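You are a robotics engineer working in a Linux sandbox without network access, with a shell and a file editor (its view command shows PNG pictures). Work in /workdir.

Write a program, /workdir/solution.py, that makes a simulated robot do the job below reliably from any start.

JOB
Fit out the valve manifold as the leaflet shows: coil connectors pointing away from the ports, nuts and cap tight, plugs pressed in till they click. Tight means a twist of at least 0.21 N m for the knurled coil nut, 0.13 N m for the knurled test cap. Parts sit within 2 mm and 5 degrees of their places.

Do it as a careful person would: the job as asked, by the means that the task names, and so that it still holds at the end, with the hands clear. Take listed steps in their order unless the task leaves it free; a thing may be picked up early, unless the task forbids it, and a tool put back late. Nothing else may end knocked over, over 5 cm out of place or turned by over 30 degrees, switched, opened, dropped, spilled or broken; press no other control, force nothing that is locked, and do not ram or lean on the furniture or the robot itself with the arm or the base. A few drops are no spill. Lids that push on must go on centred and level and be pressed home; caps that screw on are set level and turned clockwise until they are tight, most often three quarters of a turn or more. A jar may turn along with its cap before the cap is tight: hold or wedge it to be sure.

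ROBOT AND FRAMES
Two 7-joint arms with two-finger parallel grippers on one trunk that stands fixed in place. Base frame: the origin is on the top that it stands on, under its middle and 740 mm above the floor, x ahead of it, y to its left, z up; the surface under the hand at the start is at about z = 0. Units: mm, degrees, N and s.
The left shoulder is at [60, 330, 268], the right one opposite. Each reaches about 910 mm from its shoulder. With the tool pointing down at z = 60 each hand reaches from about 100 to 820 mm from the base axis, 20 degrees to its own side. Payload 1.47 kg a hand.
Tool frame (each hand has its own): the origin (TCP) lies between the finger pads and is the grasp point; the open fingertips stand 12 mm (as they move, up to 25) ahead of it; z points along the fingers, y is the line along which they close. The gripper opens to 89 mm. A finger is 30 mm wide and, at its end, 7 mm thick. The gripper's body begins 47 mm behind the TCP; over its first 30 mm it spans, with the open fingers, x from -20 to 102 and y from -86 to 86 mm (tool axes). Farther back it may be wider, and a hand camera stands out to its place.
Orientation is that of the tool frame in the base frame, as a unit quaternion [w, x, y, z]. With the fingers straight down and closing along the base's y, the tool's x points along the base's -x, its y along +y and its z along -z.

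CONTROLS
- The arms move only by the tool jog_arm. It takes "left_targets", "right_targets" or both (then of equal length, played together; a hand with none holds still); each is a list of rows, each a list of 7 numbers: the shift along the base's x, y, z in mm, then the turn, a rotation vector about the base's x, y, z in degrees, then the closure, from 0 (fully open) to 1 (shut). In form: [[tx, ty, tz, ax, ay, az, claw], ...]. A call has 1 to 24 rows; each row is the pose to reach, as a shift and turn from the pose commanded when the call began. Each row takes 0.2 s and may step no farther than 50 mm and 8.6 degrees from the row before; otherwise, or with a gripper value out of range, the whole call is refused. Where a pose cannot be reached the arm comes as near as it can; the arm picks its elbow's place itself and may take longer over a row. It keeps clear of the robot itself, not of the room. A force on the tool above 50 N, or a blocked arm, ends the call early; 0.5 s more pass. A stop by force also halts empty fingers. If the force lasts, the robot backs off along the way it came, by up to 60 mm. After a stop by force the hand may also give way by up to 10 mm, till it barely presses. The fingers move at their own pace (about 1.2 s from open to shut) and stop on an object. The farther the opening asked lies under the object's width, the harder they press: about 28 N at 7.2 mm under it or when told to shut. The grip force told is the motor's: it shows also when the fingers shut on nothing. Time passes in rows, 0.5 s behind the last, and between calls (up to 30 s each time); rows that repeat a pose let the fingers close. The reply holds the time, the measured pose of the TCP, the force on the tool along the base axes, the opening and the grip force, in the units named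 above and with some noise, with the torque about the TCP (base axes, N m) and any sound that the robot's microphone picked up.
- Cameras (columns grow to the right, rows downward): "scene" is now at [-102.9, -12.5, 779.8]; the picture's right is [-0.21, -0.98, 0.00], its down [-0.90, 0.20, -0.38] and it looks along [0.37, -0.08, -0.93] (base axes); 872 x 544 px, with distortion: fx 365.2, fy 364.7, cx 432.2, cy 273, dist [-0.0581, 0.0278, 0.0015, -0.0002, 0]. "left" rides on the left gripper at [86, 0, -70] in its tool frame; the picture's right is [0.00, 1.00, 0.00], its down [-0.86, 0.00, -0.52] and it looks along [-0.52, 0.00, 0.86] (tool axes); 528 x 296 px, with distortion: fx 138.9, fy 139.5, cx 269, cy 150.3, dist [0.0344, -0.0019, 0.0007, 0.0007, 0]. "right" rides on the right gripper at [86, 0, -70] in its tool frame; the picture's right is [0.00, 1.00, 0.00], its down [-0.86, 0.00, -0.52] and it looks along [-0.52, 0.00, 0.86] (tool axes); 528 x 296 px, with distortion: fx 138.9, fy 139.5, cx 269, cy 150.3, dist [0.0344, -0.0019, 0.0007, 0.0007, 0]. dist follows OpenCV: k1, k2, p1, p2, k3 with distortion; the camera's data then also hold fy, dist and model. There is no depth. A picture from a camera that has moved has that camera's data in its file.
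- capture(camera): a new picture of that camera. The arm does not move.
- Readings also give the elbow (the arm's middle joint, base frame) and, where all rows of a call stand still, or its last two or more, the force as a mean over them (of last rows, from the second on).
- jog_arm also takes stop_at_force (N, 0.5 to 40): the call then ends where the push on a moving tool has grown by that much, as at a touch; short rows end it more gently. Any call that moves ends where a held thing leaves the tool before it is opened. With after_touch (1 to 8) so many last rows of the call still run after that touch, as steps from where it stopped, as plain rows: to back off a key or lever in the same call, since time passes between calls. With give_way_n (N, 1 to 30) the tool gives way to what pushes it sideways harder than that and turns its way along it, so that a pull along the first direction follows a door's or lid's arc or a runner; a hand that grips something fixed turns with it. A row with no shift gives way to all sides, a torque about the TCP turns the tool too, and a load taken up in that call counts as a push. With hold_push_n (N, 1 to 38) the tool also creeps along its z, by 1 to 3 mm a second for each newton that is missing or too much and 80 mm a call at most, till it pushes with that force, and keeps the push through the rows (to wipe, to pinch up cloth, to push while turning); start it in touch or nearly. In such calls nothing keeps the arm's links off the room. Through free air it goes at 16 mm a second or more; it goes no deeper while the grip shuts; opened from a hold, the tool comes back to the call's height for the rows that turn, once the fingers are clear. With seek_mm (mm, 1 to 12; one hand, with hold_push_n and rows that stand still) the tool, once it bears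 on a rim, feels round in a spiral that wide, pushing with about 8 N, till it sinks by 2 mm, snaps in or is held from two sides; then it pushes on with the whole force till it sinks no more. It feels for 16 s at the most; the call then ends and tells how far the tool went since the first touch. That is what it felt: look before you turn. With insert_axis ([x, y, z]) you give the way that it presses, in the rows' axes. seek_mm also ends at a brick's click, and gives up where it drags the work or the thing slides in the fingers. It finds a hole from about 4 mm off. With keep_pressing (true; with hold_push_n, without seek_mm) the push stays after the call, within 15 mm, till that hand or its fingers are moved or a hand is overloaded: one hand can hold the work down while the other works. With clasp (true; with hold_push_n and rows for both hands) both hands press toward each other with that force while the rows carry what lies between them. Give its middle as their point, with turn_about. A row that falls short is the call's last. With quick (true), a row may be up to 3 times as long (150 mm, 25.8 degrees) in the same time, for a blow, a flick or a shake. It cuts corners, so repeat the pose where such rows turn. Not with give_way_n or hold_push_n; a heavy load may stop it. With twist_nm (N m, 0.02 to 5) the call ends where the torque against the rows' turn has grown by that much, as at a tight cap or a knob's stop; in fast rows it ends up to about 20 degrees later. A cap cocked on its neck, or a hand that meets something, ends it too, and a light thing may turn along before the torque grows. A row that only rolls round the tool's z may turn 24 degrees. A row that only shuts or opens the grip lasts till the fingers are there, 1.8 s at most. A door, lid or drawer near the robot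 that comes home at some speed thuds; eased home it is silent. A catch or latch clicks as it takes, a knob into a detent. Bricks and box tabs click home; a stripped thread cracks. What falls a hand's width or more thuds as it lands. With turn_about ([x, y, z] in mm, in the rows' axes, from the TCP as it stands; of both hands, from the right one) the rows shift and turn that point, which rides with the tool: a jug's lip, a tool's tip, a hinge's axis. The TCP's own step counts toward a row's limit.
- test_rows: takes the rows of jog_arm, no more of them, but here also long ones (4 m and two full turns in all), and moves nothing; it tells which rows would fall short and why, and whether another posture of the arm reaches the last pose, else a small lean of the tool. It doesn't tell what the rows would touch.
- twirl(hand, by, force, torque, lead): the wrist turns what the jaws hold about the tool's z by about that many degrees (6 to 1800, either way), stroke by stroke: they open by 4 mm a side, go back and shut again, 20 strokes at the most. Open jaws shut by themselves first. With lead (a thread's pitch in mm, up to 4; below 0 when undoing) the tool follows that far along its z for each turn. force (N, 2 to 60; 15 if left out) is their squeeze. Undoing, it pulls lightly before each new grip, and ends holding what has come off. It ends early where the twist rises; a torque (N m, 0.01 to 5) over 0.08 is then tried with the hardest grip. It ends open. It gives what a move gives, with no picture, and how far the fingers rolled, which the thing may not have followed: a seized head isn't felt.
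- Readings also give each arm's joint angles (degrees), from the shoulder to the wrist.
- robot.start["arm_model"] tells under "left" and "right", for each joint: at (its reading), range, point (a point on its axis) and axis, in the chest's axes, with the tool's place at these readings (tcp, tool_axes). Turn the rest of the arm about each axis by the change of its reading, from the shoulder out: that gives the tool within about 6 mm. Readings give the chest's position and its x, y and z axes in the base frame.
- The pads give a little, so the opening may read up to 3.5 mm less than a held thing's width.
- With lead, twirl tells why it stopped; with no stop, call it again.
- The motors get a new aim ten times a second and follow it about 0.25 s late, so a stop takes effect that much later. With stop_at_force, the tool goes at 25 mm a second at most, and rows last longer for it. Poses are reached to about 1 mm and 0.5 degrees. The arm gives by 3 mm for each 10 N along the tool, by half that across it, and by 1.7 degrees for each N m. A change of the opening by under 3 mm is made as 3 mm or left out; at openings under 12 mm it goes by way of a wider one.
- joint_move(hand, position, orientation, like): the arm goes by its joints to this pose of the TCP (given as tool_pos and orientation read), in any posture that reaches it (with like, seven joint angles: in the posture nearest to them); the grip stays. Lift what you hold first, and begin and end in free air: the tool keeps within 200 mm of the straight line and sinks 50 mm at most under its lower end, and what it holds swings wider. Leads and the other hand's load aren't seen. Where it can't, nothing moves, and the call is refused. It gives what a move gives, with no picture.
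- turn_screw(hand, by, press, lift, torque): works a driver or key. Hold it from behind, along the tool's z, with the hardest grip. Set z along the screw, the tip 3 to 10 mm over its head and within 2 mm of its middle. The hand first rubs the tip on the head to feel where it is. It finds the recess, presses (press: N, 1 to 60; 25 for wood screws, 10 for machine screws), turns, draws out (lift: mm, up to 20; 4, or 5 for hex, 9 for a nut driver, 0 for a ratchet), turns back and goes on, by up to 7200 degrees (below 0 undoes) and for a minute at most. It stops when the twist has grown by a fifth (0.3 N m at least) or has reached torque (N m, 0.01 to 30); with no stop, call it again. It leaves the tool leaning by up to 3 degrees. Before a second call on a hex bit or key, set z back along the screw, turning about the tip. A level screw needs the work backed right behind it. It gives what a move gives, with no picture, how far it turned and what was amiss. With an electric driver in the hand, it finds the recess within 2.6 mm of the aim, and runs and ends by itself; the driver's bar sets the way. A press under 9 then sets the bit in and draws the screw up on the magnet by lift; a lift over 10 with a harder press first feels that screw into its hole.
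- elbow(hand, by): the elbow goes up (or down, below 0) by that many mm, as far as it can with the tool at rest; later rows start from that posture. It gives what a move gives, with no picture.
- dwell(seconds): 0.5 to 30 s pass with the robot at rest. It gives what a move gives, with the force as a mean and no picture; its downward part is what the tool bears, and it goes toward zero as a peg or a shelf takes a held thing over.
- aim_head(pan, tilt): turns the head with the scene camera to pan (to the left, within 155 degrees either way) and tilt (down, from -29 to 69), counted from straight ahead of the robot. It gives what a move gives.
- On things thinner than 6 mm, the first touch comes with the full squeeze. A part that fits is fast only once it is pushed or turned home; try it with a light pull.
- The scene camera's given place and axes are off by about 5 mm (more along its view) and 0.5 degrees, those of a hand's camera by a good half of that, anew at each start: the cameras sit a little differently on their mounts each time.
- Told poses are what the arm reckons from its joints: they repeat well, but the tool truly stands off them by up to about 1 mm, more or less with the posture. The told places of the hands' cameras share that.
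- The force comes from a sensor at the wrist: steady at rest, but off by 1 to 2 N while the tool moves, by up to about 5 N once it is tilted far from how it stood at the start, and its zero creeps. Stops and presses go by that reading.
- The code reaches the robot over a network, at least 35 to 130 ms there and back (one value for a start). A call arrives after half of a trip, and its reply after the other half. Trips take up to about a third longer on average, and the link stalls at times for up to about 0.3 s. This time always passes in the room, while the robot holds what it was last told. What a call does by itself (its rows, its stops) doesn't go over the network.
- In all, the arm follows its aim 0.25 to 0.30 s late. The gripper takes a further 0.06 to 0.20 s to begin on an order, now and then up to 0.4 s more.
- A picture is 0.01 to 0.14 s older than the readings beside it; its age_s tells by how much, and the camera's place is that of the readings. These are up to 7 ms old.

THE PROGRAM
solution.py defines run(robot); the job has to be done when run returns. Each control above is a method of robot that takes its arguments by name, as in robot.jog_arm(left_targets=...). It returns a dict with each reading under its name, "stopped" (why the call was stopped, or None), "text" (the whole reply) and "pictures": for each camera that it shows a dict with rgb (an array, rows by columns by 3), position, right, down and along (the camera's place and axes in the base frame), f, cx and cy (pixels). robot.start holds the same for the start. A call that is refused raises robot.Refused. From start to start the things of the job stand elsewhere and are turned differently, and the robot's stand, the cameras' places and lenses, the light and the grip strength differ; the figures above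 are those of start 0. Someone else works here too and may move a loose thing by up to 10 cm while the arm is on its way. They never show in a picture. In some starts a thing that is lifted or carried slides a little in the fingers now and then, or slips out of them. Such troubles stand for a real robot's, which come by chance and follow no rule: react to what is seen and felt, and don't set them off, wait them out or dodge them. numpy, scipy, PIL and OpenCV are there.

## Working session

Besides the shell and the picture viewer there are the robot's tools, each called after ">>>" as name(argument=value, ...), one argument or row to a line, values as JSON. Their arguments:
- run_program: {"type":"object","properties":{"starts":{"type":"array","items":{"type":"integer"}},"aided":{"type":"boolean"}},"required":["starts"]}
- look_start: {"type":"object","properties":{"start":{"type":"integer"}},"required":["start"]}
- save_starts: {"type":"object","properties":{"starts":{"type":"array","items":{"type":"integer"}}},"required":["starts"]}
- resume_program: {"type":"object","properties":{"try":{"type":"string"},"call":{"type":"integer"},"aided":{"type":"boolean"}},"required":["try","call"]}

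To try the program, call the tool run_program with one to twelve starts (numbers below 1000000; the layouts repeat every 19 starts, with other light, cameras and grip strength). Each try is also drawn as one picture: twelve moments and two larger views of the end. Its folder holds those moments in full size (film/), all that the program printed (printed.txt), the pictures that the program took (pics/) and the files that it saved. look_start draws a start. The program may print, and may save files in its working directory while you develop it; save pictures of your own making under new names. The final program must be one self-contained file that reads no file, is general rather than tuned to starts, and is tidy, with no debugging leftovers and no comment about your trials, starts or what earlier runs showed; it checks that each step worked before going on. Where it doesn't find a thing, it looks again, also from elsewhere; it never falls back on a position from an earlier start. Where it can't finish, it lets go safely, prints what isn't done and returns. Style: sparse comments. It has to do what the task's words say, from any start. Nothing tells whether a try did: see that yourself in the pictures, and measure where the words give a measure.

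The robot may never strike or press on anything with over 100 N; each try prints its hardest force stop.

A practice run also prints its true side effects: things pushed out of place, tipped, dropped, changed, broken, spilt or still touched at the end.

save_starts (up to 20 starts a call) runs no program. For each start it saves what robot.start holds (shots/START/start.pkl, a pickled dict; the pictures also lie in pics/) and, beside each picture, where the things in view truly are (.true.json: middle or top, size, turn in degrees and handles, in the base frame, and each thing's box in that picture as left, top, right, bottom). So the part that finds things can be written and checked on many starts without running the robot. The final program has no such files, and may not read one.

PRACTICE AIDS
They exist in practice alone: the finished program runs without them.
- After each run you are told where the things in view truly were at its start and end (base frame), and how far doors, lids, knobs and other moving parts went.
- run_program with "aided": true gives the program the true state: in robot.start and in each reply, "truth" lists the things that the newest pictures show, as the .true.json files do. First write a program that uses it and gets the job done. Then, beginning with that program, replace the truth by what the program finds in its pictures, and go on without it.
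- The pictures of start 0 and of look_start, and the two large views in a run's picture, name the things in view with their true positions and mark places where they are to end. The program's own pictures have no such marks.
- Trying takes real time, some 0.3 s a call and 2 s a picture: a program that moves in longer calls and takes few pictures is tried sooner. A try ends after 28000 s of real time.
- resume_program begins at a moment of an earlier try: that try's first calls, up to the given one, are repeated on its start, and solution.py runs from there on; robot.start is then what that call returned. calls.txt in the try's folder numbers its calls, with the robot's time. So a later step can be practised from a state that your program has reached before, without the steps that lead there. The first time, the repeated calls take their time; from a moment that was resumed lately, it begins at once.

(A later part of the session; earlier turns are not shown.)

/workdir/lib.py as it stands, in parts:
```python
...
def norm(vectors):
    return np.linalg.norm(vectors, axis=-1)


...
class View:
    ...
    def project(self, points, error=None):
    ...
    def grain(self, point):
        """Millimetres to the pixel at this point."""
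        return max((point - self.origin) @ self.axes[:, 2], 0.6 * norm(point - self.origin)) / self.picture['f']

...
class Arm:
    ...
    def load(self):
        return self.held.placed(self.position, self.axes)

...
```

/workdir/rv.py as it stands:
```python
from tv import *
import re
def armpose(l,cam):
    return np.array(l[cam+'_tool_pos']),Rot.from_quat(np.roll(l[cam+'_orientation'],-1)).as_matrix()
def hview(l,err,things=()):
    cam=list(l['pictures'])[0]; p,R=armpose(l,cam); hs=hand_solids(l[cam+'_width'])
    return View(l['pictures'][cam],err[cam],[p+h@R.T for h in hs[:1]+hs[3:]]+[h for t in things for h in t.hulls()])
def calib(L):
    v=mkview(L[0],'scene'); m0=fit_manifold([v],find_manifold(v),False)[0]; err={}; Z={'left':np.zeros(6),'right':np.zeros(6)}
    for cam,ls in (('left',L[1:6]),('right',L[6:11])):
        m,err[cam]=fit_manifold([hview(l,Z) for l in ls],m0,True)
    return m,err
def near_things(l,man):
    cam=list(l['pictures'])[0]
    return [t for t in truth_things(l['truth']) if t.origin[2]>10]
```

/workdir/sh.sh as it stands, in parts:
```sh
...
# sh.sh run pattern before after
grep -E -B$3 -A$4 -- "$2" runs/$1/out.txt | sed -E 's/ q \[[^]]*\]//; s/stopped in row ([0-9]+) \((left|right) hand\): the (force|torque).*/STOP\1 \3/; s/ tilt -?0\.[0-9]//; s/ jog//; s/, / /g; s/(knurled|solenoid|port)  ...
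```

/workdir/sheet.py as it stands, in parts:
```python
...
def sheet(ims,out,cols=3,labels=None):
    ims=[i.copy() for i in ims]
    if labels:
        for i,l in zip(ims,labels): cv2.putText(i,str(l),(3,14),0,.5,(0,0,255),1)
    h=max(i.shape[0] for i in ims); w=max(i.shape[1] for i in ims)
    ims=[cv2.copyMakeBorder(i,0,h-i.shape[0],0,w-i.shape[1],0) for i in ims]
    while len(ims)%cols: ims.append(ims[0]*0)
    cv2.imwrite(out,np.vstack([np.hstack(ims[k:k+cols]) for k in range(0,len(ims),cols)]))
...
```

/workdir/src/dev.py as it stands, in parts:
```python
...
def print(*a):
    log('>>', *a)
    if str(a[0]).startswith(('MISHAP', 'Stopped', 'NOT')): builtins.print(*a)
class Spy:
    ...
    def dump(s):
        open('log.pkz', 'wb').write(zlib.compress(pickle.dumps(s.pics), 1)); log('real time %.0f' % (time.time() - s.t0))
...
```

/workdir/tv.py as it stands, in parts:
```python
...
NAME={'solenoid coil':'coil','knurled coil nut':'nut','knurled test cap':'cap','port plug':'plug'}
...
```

```bash
cd /workdir; for s in 0 12 18 2; do echo == $s; grep -E '^>> (move|hover|MISHAP|STANDS|EXP)|truth.*tilt [1-9]' runs/020_start$s/out.txt | sed -E 's/(knurled|solenoid|port) //; s/ +/ /g' | uniq | cut -c1-150 | head -48; done
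```

```text
== 0
>> EXPERIMENT coil 2
>> move coil grey left 4.01 [298.5 122.3 36.6 147.7 -25. ] [383.3 294. 36.6 125. -25. ] 0.0 False 
>> hover coil grey 0.54 [295.9 128.2 22. ] up=[0. 0. 1.] yaw -254 [-0.6 -0.6 0. ]
>> move coil grey left 0.03 [378.9 312.8 31.4 95.2 52. ] [389.2 299.1 34.2 180. -38. ] 0.0 False 
>> hover coil grey 0.81 [379.3 300.8 22.1] up=[ 0. -0. 1.] yaw -239 [-0. -0.2 0. ]
>> MISHAP the fingers did not close on the part
>> EXPERIMENT FAILED the fingers did not close on the part
>> EXPERIMENT coil drop
>> move coil grey right 0.01 [284.3 232. 46.1 155.2 0. ] [290.2 -49.7 89.1 129.1 0. ] 0.0 True 
>> hover coil grey 0.82 [283.9 232.2 22. ] up=[0. 0. 1.] yaw 45 [-0.4 0.2 0. ]
>> hover coil grey 0.83 [341.6 164.2 22. ] up=[0. 0. 1.] yaw 58 [-0.3 -0.3 0. ]
>> STANDS coil
== 12
>> EXPERIMENT nut 2
>> move nut grey right 0.73 [ 345. -301.4 27.4 264.3 60. ] [ 238.1 -263.2 31.2 180. -30. ] 0.0 False 
>> hover nut grey 0.82 [ 345.1 -288.6 8. ] up=[0. 0. 1.] yaw 0 [ 0.1 -0.7 0. ]
 truth coil nut [221.0, -270.0, 14.0] rel [ 0.3 0.5 -159.6] yaw -69.0 tilt 90 [-3.0, 30.0]
 truth coil nut [221.0, -270.0, 14.0] rel [ 0.1 -0.5 -61.9] yaw -69.0 tilt 90 [-3.0, 30.0]
 truth coil nut [221.0, -270.0, 14.0] rel [ 1.4 -0.2 -60.9] yaw -69.0 tilt 90 [-3.0, 30.0]
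>> move nut grey right 4.01 [ 223.8 -268.8 30.9 179.1 -25. ] [ 380.8 -206.6 31. 235.5 -25. ] 0.0 False up=[-0. -1. 0.] yaw -5
 truth coil nut [221.0, -270.0, 14.0] rel [ -1.9 -0.9 -62.2] yaw -69.0 tilt 90 [-3.0, 30.0]
>> hover nut grey 0.86 [ 219.5 -270. 14. ] up=[-0. -1. 0.] yaw -3 [-1. -0. 0.]
 truth coil nut [381.0, -209.0, 14.0] rel [ 0.2 2. -160.7] yaw -14.0 tilt 90 [-3.0, 30.0]
 truth coil nut [381.0, -209.0, 14.0] rel [ 0.5 2.5 -61.3] yaw -14.0 tilt 90 [-3.0, 30.0]
 truth coil nut [381.0, -209.0, 14.0] rel [ 0.6 -0.5 -61.1] yaw -14.0 tilt 90 [-3.0, 30.0]
 truth coil nut [381.0, -209.0, 14.0] rel [ -2. -13.1 -161. ] yaw -14.0 tilt 90 [-3.0, 30.0]
>> move nut grey right 0.86 [ 375.5 -227.1 27.8 238. 60. ] [ 313.8 -330. 31.2 180. -30. ] 0.0 False up=[-1. 0. 0.] yaw -104
 truth coil nut [381.0, -209.0, 14.0] rel [ 5.9 17.6 -58.5] yaw -14.0 tilt 90 [-3.0, 30.0]
>> hover nut grey 0.77 [ 379.5 -210.6 14. ] up=[-1. 0. 0.] yaw -102 [-0.4 -0.9 0. ]
 truth coil nut [300.0, -329.0, 8.0] rel [ -0.6 0.4 -167. ] yaw -101.0 tilt 180 [0.0, 16.0]
 truth coil nut [300.0, -329.0, 8.0] rel [ 1. -0.6 -65.1] yaw -101.0 tilt 180 [0.0, 16.0]
>> hover nut grey 0.67 [ 299.3 -329.5 8. ] up=[0. 0. 1.] yaw 0 [ 0.2 -0.5 0. ]
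>> STANDS nut
>> EXPERIMENT nut drop
 truth coil nut [300.0, -329.0, 8.0] rel [ 0.2 1. -166.6] yaw -101.0 tilt 180 [0.0, 16.0]
>> move nut grey right 0.24 [ 298.9 -329.3 27.8 236. 0. ] [290.2 49.7 114.8 320. 0. ] 280.0 True 
 truth coil nut [300.0, -329.0, 8.0] rel [ 1.3 0.4 -65.5] yaw -101.0 tilt 180 [0.0, 16.0]
>> hover nut grey 0.67 [ 298.9 -329.6 8. ] up=[0. 0. 1.] yaw 0 [-0.1 -0.2 0. ]
>> move nut grey right 0.7 [ 219.1 -138. 27.4 129.6 60. ] [ 319.4 -330. 31.2 180. -30. ] 0.0 False up=[-0. 0. -1.] yaw 0
>> hover nut grey 0.82 [ 231.5 -137.9 8. ] up=[-0. 0. -1.] yaw 0 [-1.1 0.2 0. ]
>> MISHAP the part is not where it was seen
 truth coil nut [301.0, -327.0, 14.0] rel [ -3.5 2.7 -160.2] yaw -90.0 tilt 90 [-5.0, 33.0]
>> move nut grey right 0.77 [ 313.7 -326.1 30.9 181.7 -30. ] [ 368.8 -437.3 27.5 150.6 60. ] 0.0 False up=[-1. 0. 0.] yaw 3
 truth coil nut [301.0, -327.0, 14.0] rel [-12.4 -0.6 -62. ] yaw -90.0 tilt 90 [-5.0, 33.0]
>> hover nut grey 0.88 [ 298.8 -327.2 14. ] up=[-1. 0. 0.] yaw -0 [-0.6 -0.5 0. ]
>> hover nut grey 0.80 [ 379.1 -452.9 8. ] up=[0. 0. 1.] yaw 0 [-0.3 -0.2 0. ]
>> STANDS nut
>> EXPERIMENT nut drop
>> move nut grey right 0.24 [ 379.2 -452.6 27.8 236. 0. ] [290.2 49.7 114.8 320. 0. ] 280.0 True 
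>> hover nut grey 0.78 [ 379.1 -452.7 8. ] up=[0. 0. 1.] yaw 0 [-0.1 -0.1 0. ]
 truth coil nut [397.0, -204.0, 14.0] rel [ 16.7 -23.5 -161. ] yaw 70.0 tilt 90 [-4.0, 32.0]
 truth coil nut [397.0, -204.0, 14.0] rel [ -13. 4.7 -161. ] yaw 70.0 tilt 90 [-4.0, 32.0]
>> move nut grey right 0.79 [ 409.3 -208.2 30.9 141.4 -30. ] [ 368.8 -437.3 27.5 150.6 60. ] 0.0 False up=[-1. 0. 0.] yaw -19
 truth coil nut [397.0, -204.0, 14.0] rel [-11.8 4.6 -61.8] yaw 70.0 tilt 90 [-4.0, 32.0]
>> hover nut grey 0.89 [ 395.1 -203.3 14. ] up=[-1. 0. 0.] yaw -21 [-0.6 0.1 0. ]
>> hover nut grey 0.79 [ 379.3 -449.5 8. ] up=[0. 0. 1.] yaw 0 [-0.2 -0.2 0. ]
>> STANDS nut
== 18
>> EXPERIMENT cap 2
>> move cap yellow left 0.88 [401.7 151.4 27.5 117.6 60. ] [ 299.5 -168. 31.2 152.9 -30. ] 0.0 False 
>> hover cap yellow 0.72 [402.1 137.5 9.5] up=[0. 0. 1.] yaw 0 [0.4 1.3 0. ]
 truth test cap [300.0, -149.0, 11.0] rel [ -0.3 0.5 -164.3] yaw 179.0 tilt 90 [-3.0, 25.0]
 truth test cap [300.0, -149.0, 11.0] rel [ -0.5 1. -63.2] yaw 179.0 tilt 90 [-3.0, 25.0]
 truth test cap [300.0, -149.0, 11.0] rel [ -1.4 -2.9 -64.6] yaw 179.0 tilt 90 [-3.0, 25.0]
>> move cap yellow right 1.19 [ 301.1 -135.6 31.4 231. -30. ] [ 365.7 -255.5 27.5 120.9 60. ] 0.0 False up=[0. 1. 0.] yaw 7
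 truth test cap [300.0, -149.0, 11.0] rel [ -1.4 -14.3 -65.8] yaw 179.0 tilt 90 [-3.0, 25.0]
>> hover cap yellow 0.74 [ 301.3 -149.8 11. ] up=[0. 1. 0.] yaw 6 [ 0.2 -1.4 0. ]
 truth test cap [379.0, -269.0, 10.0] rel [ -0.6 0.4 -165. ] yaw 55.0 tilt 180 [0.0, 19.0]
 truth test cap [379.0, -269.0, 10.0] rel [ -0.3 1.5 -64.7] yaw 55.0 tilt 180 [0.0, 19.0]
 truth test cap [379.0, -269.0, 10.0] rel [ -1.1 0.8 -65. ] yaw 55.0 tilt 180 [0.0, 19.0]
 truth test cap [379.0, -269.0, 10.0] rel [ 9.7 -10.6 -164.9] yaw 55.0 tilt 180 [0.0, 19.0]
>> move cap yellow left 0.77 [ 368.5 -257.9 27.5 197.3 60. ] [397.7 393.3 31.2 180. -30. ] 0.0 False up=[-0. 0. -1.] yaw 0
 truth test cap [379.0, -269.0, 10.0] rel [ 10. -10.9 -62.7] yaw 55.0 tilt 180 [0.0, 19.0]
>> MISHAP the part lies otherwise than it seemed
 truth test cap [379.0, -269.0, 10.0] rel [ 10.4 -10.9 -164.9] yaw 55.0 tilt 180 [0.0, 19.0]
 truth test cap [379.0, -269.0, 10.0] rel [ -0.7 -0.7 -165. ] yaw 55.0 tilt 180 [0.0, 19.0]
>> MISHAP the part is not where it was seen
 truth test cap [379.0, -269.0, 10.0] rel [ -0.7 -0.7 -165. ] yaw 55.0 tilt 180 [0.0, 19.0]
>> MISHAP no cap was found that a hand can take
>> EXPERIMENT FAILED not righted
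>> EXPERIMENT cap drop
== 2
>> EXPERIMENT plug 1
>> move plug red right 1.02 [369.7 12.3 31. 222.1 -38. ] [ 256.7 -259.2 29.2 240.4 52. ] 0.0 False 
>> hover plug red 0.79 [369.8 -0.7 11.5] up=[0. 0. 1.] yaw 0 [ 0.1 -0.3 0. ]
 truth plug [262.0, -245.0, 11.0] rel [ 0.7 -5. -163. ] yaw 8.0 tilt 109 [-8.0, 30.0]
 truth plug [262.0, -245.0, 11.0] rel [ 0.3 -4. -64.7] yaw 8.0 tilt 109 [-8.0, 30.0]
 truth plug [262.0, -245.0, 11.0] rel [ -0.7 -1.6 -64.4] yaw 8.0 tilt 109 [-8.0, 30.0]
 truth plug [262.0, -245.0, 11.0] rel [ 1. 14.9 -163.8] yaw 8.0 tilt 109 [-8.0, 30.0]
>> move plug red right 0.78 [ 259.1 -259.6 28.5 234.9 57. ] [ 277.3 -232.2 30.9 180. -38. ] 0.0 False up=[-0.9 0. -0.3] yaw -106
 truth plug [262.0, -245.0, 11.0] rel [ 3. 14.5 -62.4] yaw 8.0 tilt 109 [-8.0, 30.0]
>> hover plug red 0.80 [ 262.8 -245.9 10.8] up=[-0.9 0. -0.3] yaw -107 [-0.2 -0.3 0. ]
>> move plug red right 0.61 [ 265.1 -250.9 28. 248.9 60. ] [ 275.1 -233.2 31.2 180. -30. ] 0.0 False up=[-0. 0. -1.] yaw 0
>> hover plug red 0.74 [ 264.9 -238.4 11.5] up=[-0. 0. -1.] yaw 0 [-0.2 -2.1 0. ]
 truth plug [263.0, -240.0, 11.0] rel [ 3.9 1.7 -164.2] yaw 88.0 tilt 109 [-8.0, 29.0]
>> move plug red right 0.96 [ 274.7 -233.6 30.9 180.5 -38. ] [ 365.1 -405.1 28.2 239.2 57. ] 0.0 False up=[-0.9 0. -0.3] yaw 25
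 truth plug [263.0, -240.0, 11.0] rel [-11.5 -7. -64.9] yaw 88.0 tilt 109 [-8.0, 29.0]
>> hover plug red 0.81 [ 263.3 -239.2 10.8] up=[-0.9 0. -0.3] yaw 24 [-0.5 -0.7 0. ]
>> hover plug red 0.80 [ 375.1 -394.4 11.5] up=[0. 0. 1.] yaw 0 [ 0.2 -0.1 0. ]
>> STANDS plug
>> EXPERIMENT plug 2
>> move plug yellow left 0.86 [363.5 78.4 31.1 129.7 -30. ] [375.4 229.1 27.5 121.2 60. ] 0.0 False 
>> hover plug yellow 0.71 [362.7 90.4 11.5] up=[0. 0. 1.] yaw 0 [-0.8 0.7 0. ]
 truth plug [379.0, 213.0, 11.0] rel [ -2.1 4.7 -163.8] yaw -45.0 tilt 109 [-6.0, 27.0]
 truth plug [379.0, 213.0, 11.0] rel [ -1.2 4.2 -64.2] yaw -45.0 tilt 109 [-6.0, 27.0]
 truth plug [379.0, 213.0, 11.0] rel [ -0.5 -1. -64.3] yaw -45.0 tilt 109 [-6.0, 27.0]
>> move plug yellow left 0.93 [379.5 202.8 31.1 117.2 -30. ] [375.4 229.1 27.5 121.2 60. ] 0.0 False up=[ 0. -1. -0.] yaw -151
 truth plug [379.0, 213.0, 11.0] rel [ -0.4 11.1 -64.7] yaw -45.0 tilt 109 [-6.0, 27.0]
>> hover plug yellow 0.82 [378.9 213.6 11.5] up=[ 0. -1. -0.] yaw -157 [ 0.5 -0.5 0. ]
 truth plug [373.0, 222.0, 11.0] rel [ -7.6 12.6 -164.6] yaw -146.0 tilt 109 [-6.0, 28.0]
 truth plug [373.0, 222.0, 11.0] rel [ -7.1 11.3 -63.8] yaw -146.0 tilt 109 [-6.0, 28.0]
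 truth plug [373.0, 222.0, 11.0] rel [ -3.8 9.5 -64.7] yaw -146.0 tilt 109 [-6.0, 28.0]
 truth plug [373.0, 222.0, 11.0] rel [ -0.4 -6.2 -164.6] yaw -146.0 tilt 109 [-6.0, 28.0]
>> move plug yellow right 0.6 [369.1 214.9 31.1 189.7 31. ] [ 273.9 -233.7 30.9 180. -38. ] 0.0 False up=[-0.9 0. 0.4] yaw -110
 truth plug [373.0, 222.0, 11.0] rel [ 3.6 7.6 -65.6] yaw -146.0 tilt 109 [-6.0, 28.0]
>> hover plug yellow 0.68 [373.9 222.6 11.6] up=[-0.9 0. 0.4] yaw -107 [2. 0. 0.]
 truth plug [241.0, -247.0, 11.0] rel [ -18. -6.6 -163.6] yaw 161.0 tilt 109 [-7.0, 28.0]
>> move plug yellow right 4.05 [ 238.6 -247.4 31.2 190.7 -25. ] [ 259. -238.4 31.2 95.5 -25. ] 0.0 False up=[-0.9 0. 0.4] yaw -145
 truth plug [241.0, -247.0, 11.0] rel [ 2.4 0.4 -65.7] yaw 161.0 tilt 109 [-7.0, 28.0]
>> MISHAP the part lies otherwise than it seemed
 truth plug [241.0, -247.0, 11.0] rel [ 1.9 0.9 -163.3] yaw 161.0 tilt 109 [-7.0, 28.0]
 truth plug [241.0, -247.0, 11.0] rel [ -0.7 -0.6 -164.6] yaw 161.0 tilt 109 [-7.0, 28.0]
>> move plug yellow right 4.02 [ 241.5 -246.4 30.9 184. -25. ] [ 258.6 -239.1 31. 123.6 -25. ] 0.0 False up=[-0.9 0. -0.3] yaw -151
 truth plug [241.0, -247.0, 11.0] rel [ 0.1 -1.4 -64.4] yaw 161.0 tilt 109 [-7.0, 28.0]
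>> hover plug yellow 0.65 [ 242.9 -245.6 10.8] up=[-0.9 0. -0.3] yaw -157 [0. 0. 0.]
 truth plug [257.0, -240.0, 11.0] rel [ 10.7 -8.3 -163.7] yaw 115.0 tilt 109 [-6.0, 27.0]
>> move plug yellow right 1.26 [ 243.3 -232.8 28.5 126.2 57. ] [ 277.3 -232.2 30.9 180. -38. ] 0.0 False up=[-0.9 0. -0.3] yaw -206
 truth plug [257.0, -240.0, 11.0] rel [ 13.3 -6.7 -63.3] yaw 115.0 tilt 109 [-6.0, 27.0]
>> hover plug yellow 0.67 [ 256.3 -238.9 10.8] up=[-0.9 0. -0.3] yaw -213 [-0.1 0.2 0. ]
>> move plug yellow right 0.61 [ 265. -251.5 28. 249.1 60. ] [ 275.1 -233.2 31.2 180. -30. ] 0.0 False up=[-0. 0. -1.] yaw 0
```

```bash
cd /workdir; cat > fall.py <<'E'
from rv import *
def fallen_samples(run):
    L=load('runs/'+run); man,err=calib(L); out=[]
    for i,l in enumerate(L):
        cam=list(l['pictures'])[0]
        if cam=='scene' or i<12: continue
        p,R=armpose(l,cam)
        for t in l.get('truth',[]):
            if t['name'] in NAME and t['centre'][2]<30 and norm(p[:2]-t['centre'][:2])<35 and l[cam+'_width']>25 and p[2]-t['centre'][2]>50: out.append((run,i,t,l,err))
    return out
def crop(l,err,c,size=34,k=150):
    v=hview(l,err); u=v.project(np.array(c)); h=max(size/v.grain(np.array(c)),8)
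    M=np.array([[2*h/k,0,u[0]-h],[0,2*h/k,u[1]-h]]); return cv2.warpAffine(bgr(l),M,(k,k),flags=cv2.INTER_CUBIC|cv2.WARP_INVERSE_MAP)
if __name__=='__main__':
    S=[]
    for r in glob.glob('runs/020*')+['runs/019_start10']: S+=fallen_samples(r[5:])
    pickle.dump(S,open('v/samples.pkl','wb'))
    from collections import Counter
    print(Counter((s[0],NAME[s[2]['name']],s[2]['tilt']) for s in S if s[2]['tilt']>5))
E
sed -i 's/fit_manifold(\[v\],find_manifold(v),False)/fit_manifold([v],find_manifold(v))/; s/,m0,True)/,m0,7,True)/; s/L\[1:6\]/L[k:k+5]/; s/L\[6:11\]/L[k+5:k+10]/; s/^def calib(L):/def calib(L):\n    k=next(i for i,l in enumerate(L) if "scene" not in l["pictures"])/' rv.py; python fall.py; python - <<'E'
from fall import *
S=pickle.load(open('v/samples.pkl','rb'))
ims=[];lab=[]
for kind,tl in (('nut',180),('nut',0),('cap',180),('cap',0),('plug',109),('coil',90),('coil',180)):
    ss=[s for s in S if NAME[s[2]['name']]==kind and abs(s[2]['tilt']-tl)<5]
    ss=sorted(ss,key=lambda s:s[3][list(s[3]['pictures'])[0]+'_tool_pos'][2]//50+.01*np.random.rand())
    ss=ss[:6]+ss[-3:]
    for s in ss: ims.append(crop(s[3],s[4],s[2]['centre'],48 if kind=='coil' else 26)); lab.append('%s %s #%d'%(s[0][9:],tl,s[1]))
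    while len(ims)%9: ims.append(ims[0]*0); lab.append('')
sheet(ims,'v/a.png',9,lab)
E
```

```text
Counter({('020_start2', 'plug', 109): 36, ('019_start10', 'coil', 90): 19, ('020_start12', 'nut', 90): 14, ('020_start10', 'cap', 90): 11, ('020_start10', 'nut', 90): 10, ('020_start10', 'nut', 180): 10, ('020_start10', 'cap', 180): 8, ('020_start18', 'cap', 180): 8, ('020_start15', 'nut', 180): 6, ('020_start15', 'nut', 90): 4, ('020_start12', 'nut', 180): 4, ('020_start18', 'cap', 90): 4})
```

View /workdir/v/a.png

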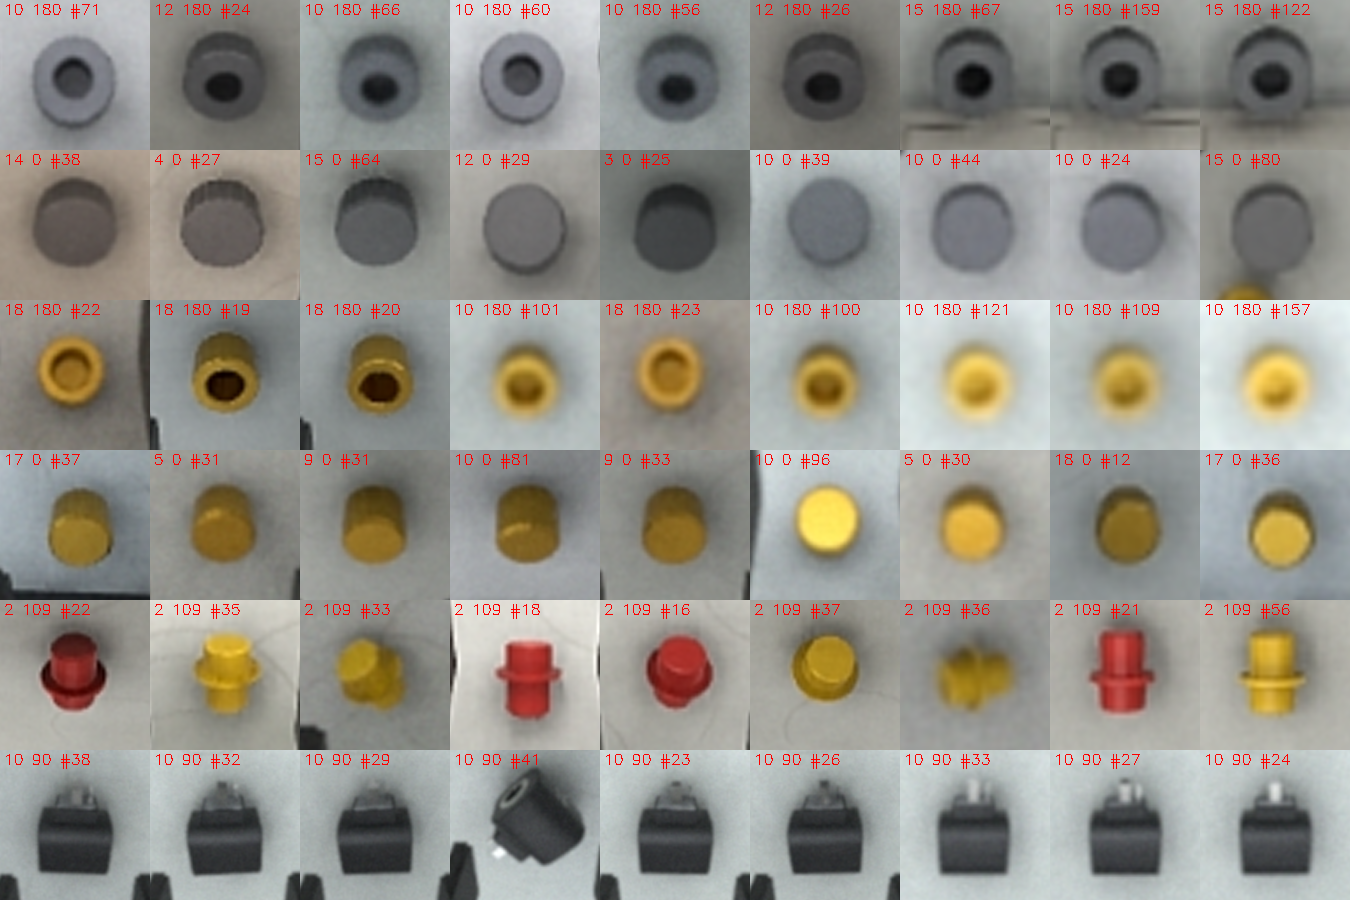

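```bash
cd /workdir; cat > ev.sh <<'E'
#!/bin/bash
grep -E '^>> (move|hover|MISHAP|STANDS|EXP|touch)|truth.*tilt [1-9]|left the tool|thud' runs/$1/out.txt | sed -E 's/(knurled|solenoid|port|coil|test) (coil |test )?(nut|cap|plug|coil)/\3/; s/rel \[[^]]*\]//; s/ q \[[^]]*\]//; s/ +/ /g; s/\. / /g; s/\.0\b//g; s/\[ /[/g; s/>> //; s/; the commanded.*//' | uniq | cut -c1-${2:-120}
E
chmod +x ev.sh; ./ev.sh 020_start10 | tail -n +7 | head -110
```

```text
hover coil green 0.76 [5.4 173.4 22 ] up=[0 0 1.] yaw -137 [-0.2 0 0 ]
touch [1.7 1 -0.1]
move coil grey left 0.02 [424.5 330.8 46.1 248.7 0 ] [290.4 -113.2 89.1 242.7 0 ] 0 True 
hover coil grey 0.82 [424.5 330.5 22 ] up=[0 0 1.] yaw 69 [-0 -0.2 0 ]
touch [-0.6 0.1 -0.1]
move nut grey right 0.28 [383.6 -363.9 27.8 236 0 ] [290.4 11.8 114.8 320 0 ] 280 True 
hover nut grey 0.82 [383.5 -364 8 ] up=[0 0 1.] yaw 0 [-0.1 -0.1 0 ]
touch [1.1 0.4 13.6]
MISHAP the thread did not catch
move nut grey right 0.28 [380 -360.1 27.8 236 0 ] [297.7 12.2 114.8 320 0 ] 280 True 
hover nut grey 0.83 [380.1 -360.4 8 ] up=[0 0 1.] yaw 0 [0.1 -0.3 0 ]
touch [-0.4 0.3 10 ]
move nut grey right 1.56 [53.1 -187.1 31.4 153.1 -20 ] [384.7 -363.1 31.4 152.5 -20 ] 0 False 
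hover nut grey 0.84 [50.5 -192.8 8 ] up=[0 0 1.] yaw 0 [-0.2 -0.6 0 ]
move nut grey left 0.76 [379.5 -348.1 27.4 154.8 60 ] [238.2 143.3 31.2 206 -30 ] 0 False up=[-0 0 -1.] yaw 0
hover nut grey 0.84 [379.6 -362 8 ] up=[-0 0 -1.] yaw 0 [0.1 -0.3 0 ]
move nut grey right 1.37 [227.1 -370.9 30.3 180 -12 ] [383.4 -360.3 30.3 180 -12 ] 0 False 
hover nut grey 0.81 [223.2 -369.7 8 ] up=[0 0 1.] yaw 0 [-0.6 0.5 0 ]
move nut grey left 0.73 [381.6 -347.2 27.4 154.6 60 ] [390.4 133.7 31.2 153.4 -30 ] 0 False up=[-0 0 -1.] yaw 0
hover nut grey 0.84 [381.5 -360.9 8 ] up=[-0 0 -1.] yaw 0 [-0 -0.1 0 ]
MISHAP the hand did not get down to the part
move nut grey right 0.28 [381.8 -360.8 27.8 236 0 ] [289.3 -50.6 114.8 320 0 ] 280 True 
hover nut grey 0.81 [381.8 -361.1 8 ] up=[0 0 1.] yaw 0 [0 -0.4 0 ]
#250 jog r t610 [352.4, -213.6, 174.9] yaw -62.5 tilt -0.1 F [-0.4, 0, -1] Mz -0.01 w 0 thud stopped in row 13 (right ha
MISHAP the part slipped out of the fingers
move nut grey right 0.28 [352.9 -191.9 27.8 236 0 ] [289.3 -50.6 114.8 320 0 ] 280 True 
hover nut grey 0.81 [353.1 -192.4 8 ] up=[0 0 1.] yaw 0 [0.2 -0.5 0 ]
touch [1 0.6 7.7]
 truth nut [220, 149, 14] yaw 70 tilt 90 [-3, 30]
move nut grey left 0.77 [232.6 142.7 30.9 205.6 -30 ] [370.8 164.3 27.5 150.7 60 ] 0 False up=[-1 0 0.] yaw -22
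 truth nut [220, 149, 14] yaw 70 tilt 90 [-3, 30]
hover nut grey 0.87 [217.8 148.3 14 ] up=[-1 0 0.] yaw -18 [-1.3 0.3 0 ]
move nut grey left 0.7 [370.8 159.3 27.4 163.8 60 ] [318.8 265.3 31.2 180 -30 ] 0 False up=[-0 0 -1.] yaw 0
hover nut grey 0.83 [379.5 149.9 8 ] up=[-0 0 -1.] yaw 0 [-1 0.2 0 ]
 truth nut [299, 271, 14] yaw -105 tilt 90 [-1, 29]
move nut grey left 4 [301 269.2 30.8 180.9 -25 ] [383.4 419.3 31 152.3 -25 ] 0 False up=[-1 0 0.] yaw -193
 truth nut [299, 271, 14] yaw -105 tilt 90 [-1, 29]
hover nut grey 0.85 [297.4 269.8 14 ] up=[-1 0 0.] yaw -191 [-0.2 -0.1 0 ]
 truth nut [382, 418, 14] yaw -103 tilt 90 [0, 28]
move nut grey left 0.87 [362.7 420.3 27.8 150.2 60 ] [393.8 298.7 31.2 180 -30 ] 0 False up=[-1 0 0.] yaw -193
 truth nut [382, 418, 14] yaw -103 tilt 90 [0, 28]
hover nut grey 0.82 [380.4 416.5 14 ] up=[-1 0 0.] yaw -191 [0.2 0.3 0 ]
 truth nut [379, 300, 8] yaw 174 tilt 180 [0, 16]
move nut grey left 0.28 [378.7 298.2 27.8 236 0 ] [289.3 -113.1 114.8 320 0 ] 280 True 
 truth nut [379, 300, 8] yaw 174 tilt 180 [0, 16]
hover nut grey 0.70 [379.5 299.4 8 ] up=[0 0 1.] yaw 0 [0.8 1.1 0 ]
MISHAP the hand did not get to its place
 truth nut [300, 150, 8] yaw 85 tilt 180 [0, 16]
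move nut grey right 0.9 [308.7 138 27.4 253 60 ] [238.5 -305.8 31.2 154.9 -30 ] 0 False up=[-0 0 -1.] yaw 0
 truth nut [300, 150, 8] yaw 85 tilt 180 [0, 16]
hover nut grey 0.66 [299.7 148.2 8 ] up=[-0 0 -1.] yaw 0 [0.5 0.6 0 ]
MISHAP the part is not where it was seen
 truth nut [221, -296, 14] yaw -107 tilt 90 [-4, 32]
move nut grey right 0.79 [233.5 -301.2 30.9 153.8 -30 ] [386.4 134.3 27.5 237.4 60 ] 0 False up=[-1 0 0.] yaw -17
 truth nut [221, -296, 14] yaw -107 tilt 90 [-4, 32]
hover nut grey 0.83 [219.2 -296.8 14 ] up=[-1 0 0.] yaw -19 [-0.5 0.3 0 ]
 truth nut [383, 152, 8] yaw 42 tilt 180 [0, 16]
move nut grey left 0.28 [382.3 150.2 27.8 236 0 ] [299.3 -111.9 114.8 320 0 ] 280 True 
 truth nut [383, 152, 8] yaw 42 tilt 180 [0, 16]
hover nut grey 0.67 [382.2 150.1 8 ] up=[0 0 1.] yaw 0 [-0.1 -0.1 0 ]
 truth nut [299, -111, 131] yaw 93 tilt 180 [123, 139]
touch [0.2 0.2 10.3]
MISHAP the thread did not catch
 truth nut [381, 269, 8] yaw 3 tilt 180 [0, 16]
move nut grey right 0.7 [370.6 257.8 27.4 162.9 60 ] [234 163.4 31.2 153 -30 ] 0 False up=[-0 0 -1.] yaw 0
 truth nut [381, 269, 8] yaw 3 tilt 180 [0, 16]
hover nut grey 0.66 [378.8 267.7 8 ] up=[-0 0 -1.] yaw 0 [-1.3 0.3 0 ]
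 truth nut [219, 150, 14] yaw -46 tilt 90 [-6, 34]
move nut grey left 0.79 [210.3 138.7 30.9 100.2 -30 ] [370.8 164.3 27.5 150.7 60 ] 0 False up=[-1 0 0.] yaw -132
 truth nut [219, 150, 14] yaw -46 tilt 90 [-6, 34]
hover nut grey 0.83 [219.8 149.7 14 ] up=[-1 0 0.] yaw -131 [-0.1 0.2 0 ]
#489 jog l t1188 [210.4, 138.4, 174.9] yaw 48.3 tilt -29.8 F [0, 0.2, 0.9] Mz -0.02 w 0 stopped in row 5 (left hand): th
MISHAP the part slipped out of the fingers
move nut grey left 0.28 [257.5 143.6 27.8 236 0 ] [299.3 -111.8 114.8 320 0 ] 280 True 
hover nut grey 0.84 [258 144.4 8 ] up=[0 0 1.] yaw 0 [0.4 0.8 0 ]
 truth nut [300, -110, 129] yaw 0 tilt 1 [121, 137]
touch [-0.3 -1.4 10.7]
MISHAP the part is not where it was seen
move cap yellow right 2 [197.6 271 32 82.7 -25 ] [226.9 151.9 32 124.7 -25 ] 0 False 
hover cap yellow 0.77 [190.2 273.8 9.5] up=[0 0 1.] yaw 0 [-0.7 0.3 0 ]
move cap yellow right 0.54 [220.3 150.7 28 180 0 ] [232.1 -51.5 79.3 180 0 ] 112 True 
hover cap yellow 0.74 [220.4 149.6 9.5] up=[0 0 1.] yaw 0 [0.2 -1 0 ]
#569 jog r t1403 [319.6, 139.6, 174.5] yaw -118.9 tilt 0.2 F [0, 0.3, -0.8] Mz 0.02 w 0 thud stopped in row 8 (right han
MISHAP the part slipped out of the fingers
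 truth cap [253, 137, 11] yaw -82 tilt 90 [-4, 26]
move cap yellow left 0.77 [252.1 151.5 27.5 132.9 60 ] [273.4 138 31.2 180 -30 ] 0 False up=[-0 0 -1.] yaw 0
 truth cap [253, 137, 11] yaw -82 tilt 90 [-4, 26]
hover cap yellow 0.63 [251.9 136.7 9.5] up=[-0 0 -1.] yaw 0 [-0.2 0.3 0 ]
 truth cap [260, 148, 11] yaw -43 tilt 90 [-4, 26]
MISHAP the part is not where it was seen
 truth cap [260, 148, 11] yaw -43 tilt 90 [-4, 26]
move cap yellow right 0.54 [257.7 146.4 28 180 0 ] [232.1 -51.5 79.3 180 0 ] 112 True 
 truth cap [260, 148, 11] yaw -43 tilt 90 [-4, 26]
MISHAP the part lies otherwise than it seemed
 truth cap [260, 148, 11] yaw -43 tilt 90 [-4, 26]
move cap yellow left 0.89 [269.5 159 27.5 86.2 60 ] [272.3 138.9 31.2 180 -30 ] 0 False up=[-1 0 0.] yaw 47
 truth cap [260, 148, 11] yaw -43 tilt 90 [-4, 26]
hover cap yellow 0.68 [258 146.8 11 ] up=[-1 0 0.] yaw 47 [-0.1 -0 0 ]
move cap yellow left 0.78 [258.5 163.6 27.5 130 60 ] [273.4 138 31.2 180 -30 ] 0 False up=[-0 0 -1.] yaw 0
hover cap yellow 0.74 [259.2 149 9.5] up=[-0 0 -1.] yaw 0 [0.7 0.6 0 ]
 truth cap [260, 151, 11] yaw 47 tilt 90 [-2, 24]
move cap yellow left 4 [259.2 150.1 27.9 175.6 0 ] [380 210 27.9 152 0 ] 0 False up=[-1 0 0.] yaw -226
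 truth cap [260, 151, 11] yaw 47 tilt 90 [-2, 24]
hover cap yellow 0.76 [258 150.4 11 ] up=[-1 0 0.] yaw -221 [-1.2 0.3 0 ]
#647 jog l t1571 [311.7, 150.2, 174.9] yaw 145.1 tilt 0.1 F [0.3, 0.2, 0.5] Mz -0.01 w 0 thud stopped in row 6 (left han
MISHAP the part slipped out of the fingers
 truth cap [394, 125, 10] yaw 60 tilt 180 [0, 19]
MISHAP the part is not where it was seen
 truth cap [394, 125, 10] yaw 60 tilt 180 [0, 19]
MISHAP no cap was found that a hand can take
```

```bash
cd /workdir; ls; wc -l src/*; cat build.sh; cat src/a_head.py
```

```text
__pycache__
base0.py
build.sh
cal0.npy
dv.py
ev.sh
fall.py
fitman.py
geo.py
lay.py
lib.py
mont.py
o.sh
pics
runs
rv.py
sh.sh
sheet.py
shots
show.py
solution.py
src
src_019
start0
t1.py
t10.py
t11.py
t12.py
t13.py
t14.py
t15.py
t16.py
t17.py
t18.py
t2.py
t3.py
t4.py
t5.py
t6.py
t7.py
t8.py
t9.py
tv.py
v
x1.py
x2.py
x3.py
   67 src/a_head.py
  496 src/b_vision.py
  178 src/c_arm.py
  369 src/d_bench.py
   66 src/dev.py
  244 src/e_job.py
 1420 total
#!/bin/bash
# usage: build.sh final | dev [extra.py]
cd /workdir
if [ "$1" = final ]; then cat src/[a-e]_*.py > solution.py; else cat src/[a-e]_*.py $2 src/dev.py $3 > solution.py; fi
cat src/[a-e]_*.py > lib.py
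python -m py_compile solution.py && wc -l solution.py
"""Fits out the valve manifold: coils, coil nuts, test cap and port plugs, in the leaflet's order.

Lengths are in mm, angles in degrees, forces in N. A hand pose is (x, y, z, swing, tilt): swing is
the tool's yaw counted from the line out of the arm's own base, tilt its lean about the closing axis.
"""
from dataclasses import dataclass, field, replace
from functools import lru_cache

import cv2
import numpy as np
from scipy.ndimage import map_coordinates
from scipy.optimize import least_squares
from scipy.spatial.transform import Rotation

DOWN = np.diag([-1.0, 1.0, -1.0])
TRAVEL_Z = 175.0
LANE = (320.0, 400.0)
SWING = (40.0, 320.0)


class Failure(Exception):
    """The job cannot go on."""


class Mishap(Exception):
    """A step did not work and can be tried again."""


def wrap(angle, period=360.0):
    return (angle + period / 2) % period - period / 2


def heading(angle):
    angle = np.radians(angle)
    return np.stack([np.cos(angle), np.sin(angle)], -1)


def bearing(vector):
    return np.degrees(np.arctan2(vector[..., 1], vector[..., 0]))


def norm(vectors):
    return np.linalg.norm(vectors, axis=-1)


def spin(yaw):
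    c, s = heading(yaw)
    return np.array([[c, -s, 0.0], [s, c, 0.0], [0.0, 0.0, 1.0]])


def tipped(angle, axis='y'):
    return Rotation.from_euler(axis, angle, degrees=True).as_matrix()


def tool_axes(yaw, tilt):
    angles = np.stack(np.broadcast_arrays(yaw, tilt), -1)
    return Rotation.from_euler('ZY', angles, degrees=True).as_matrix() @ DOWN


def raised(pose, height):
    return pose + np.array([0, 0, height, 0, 0])


def fingertip(width):
    """How far the fingertips stand ahead of the TCP at this opening."""
    return np.sqrt(55.0 ** 2 - (width / 2 - 8.9) ** 2) - 30.0
```

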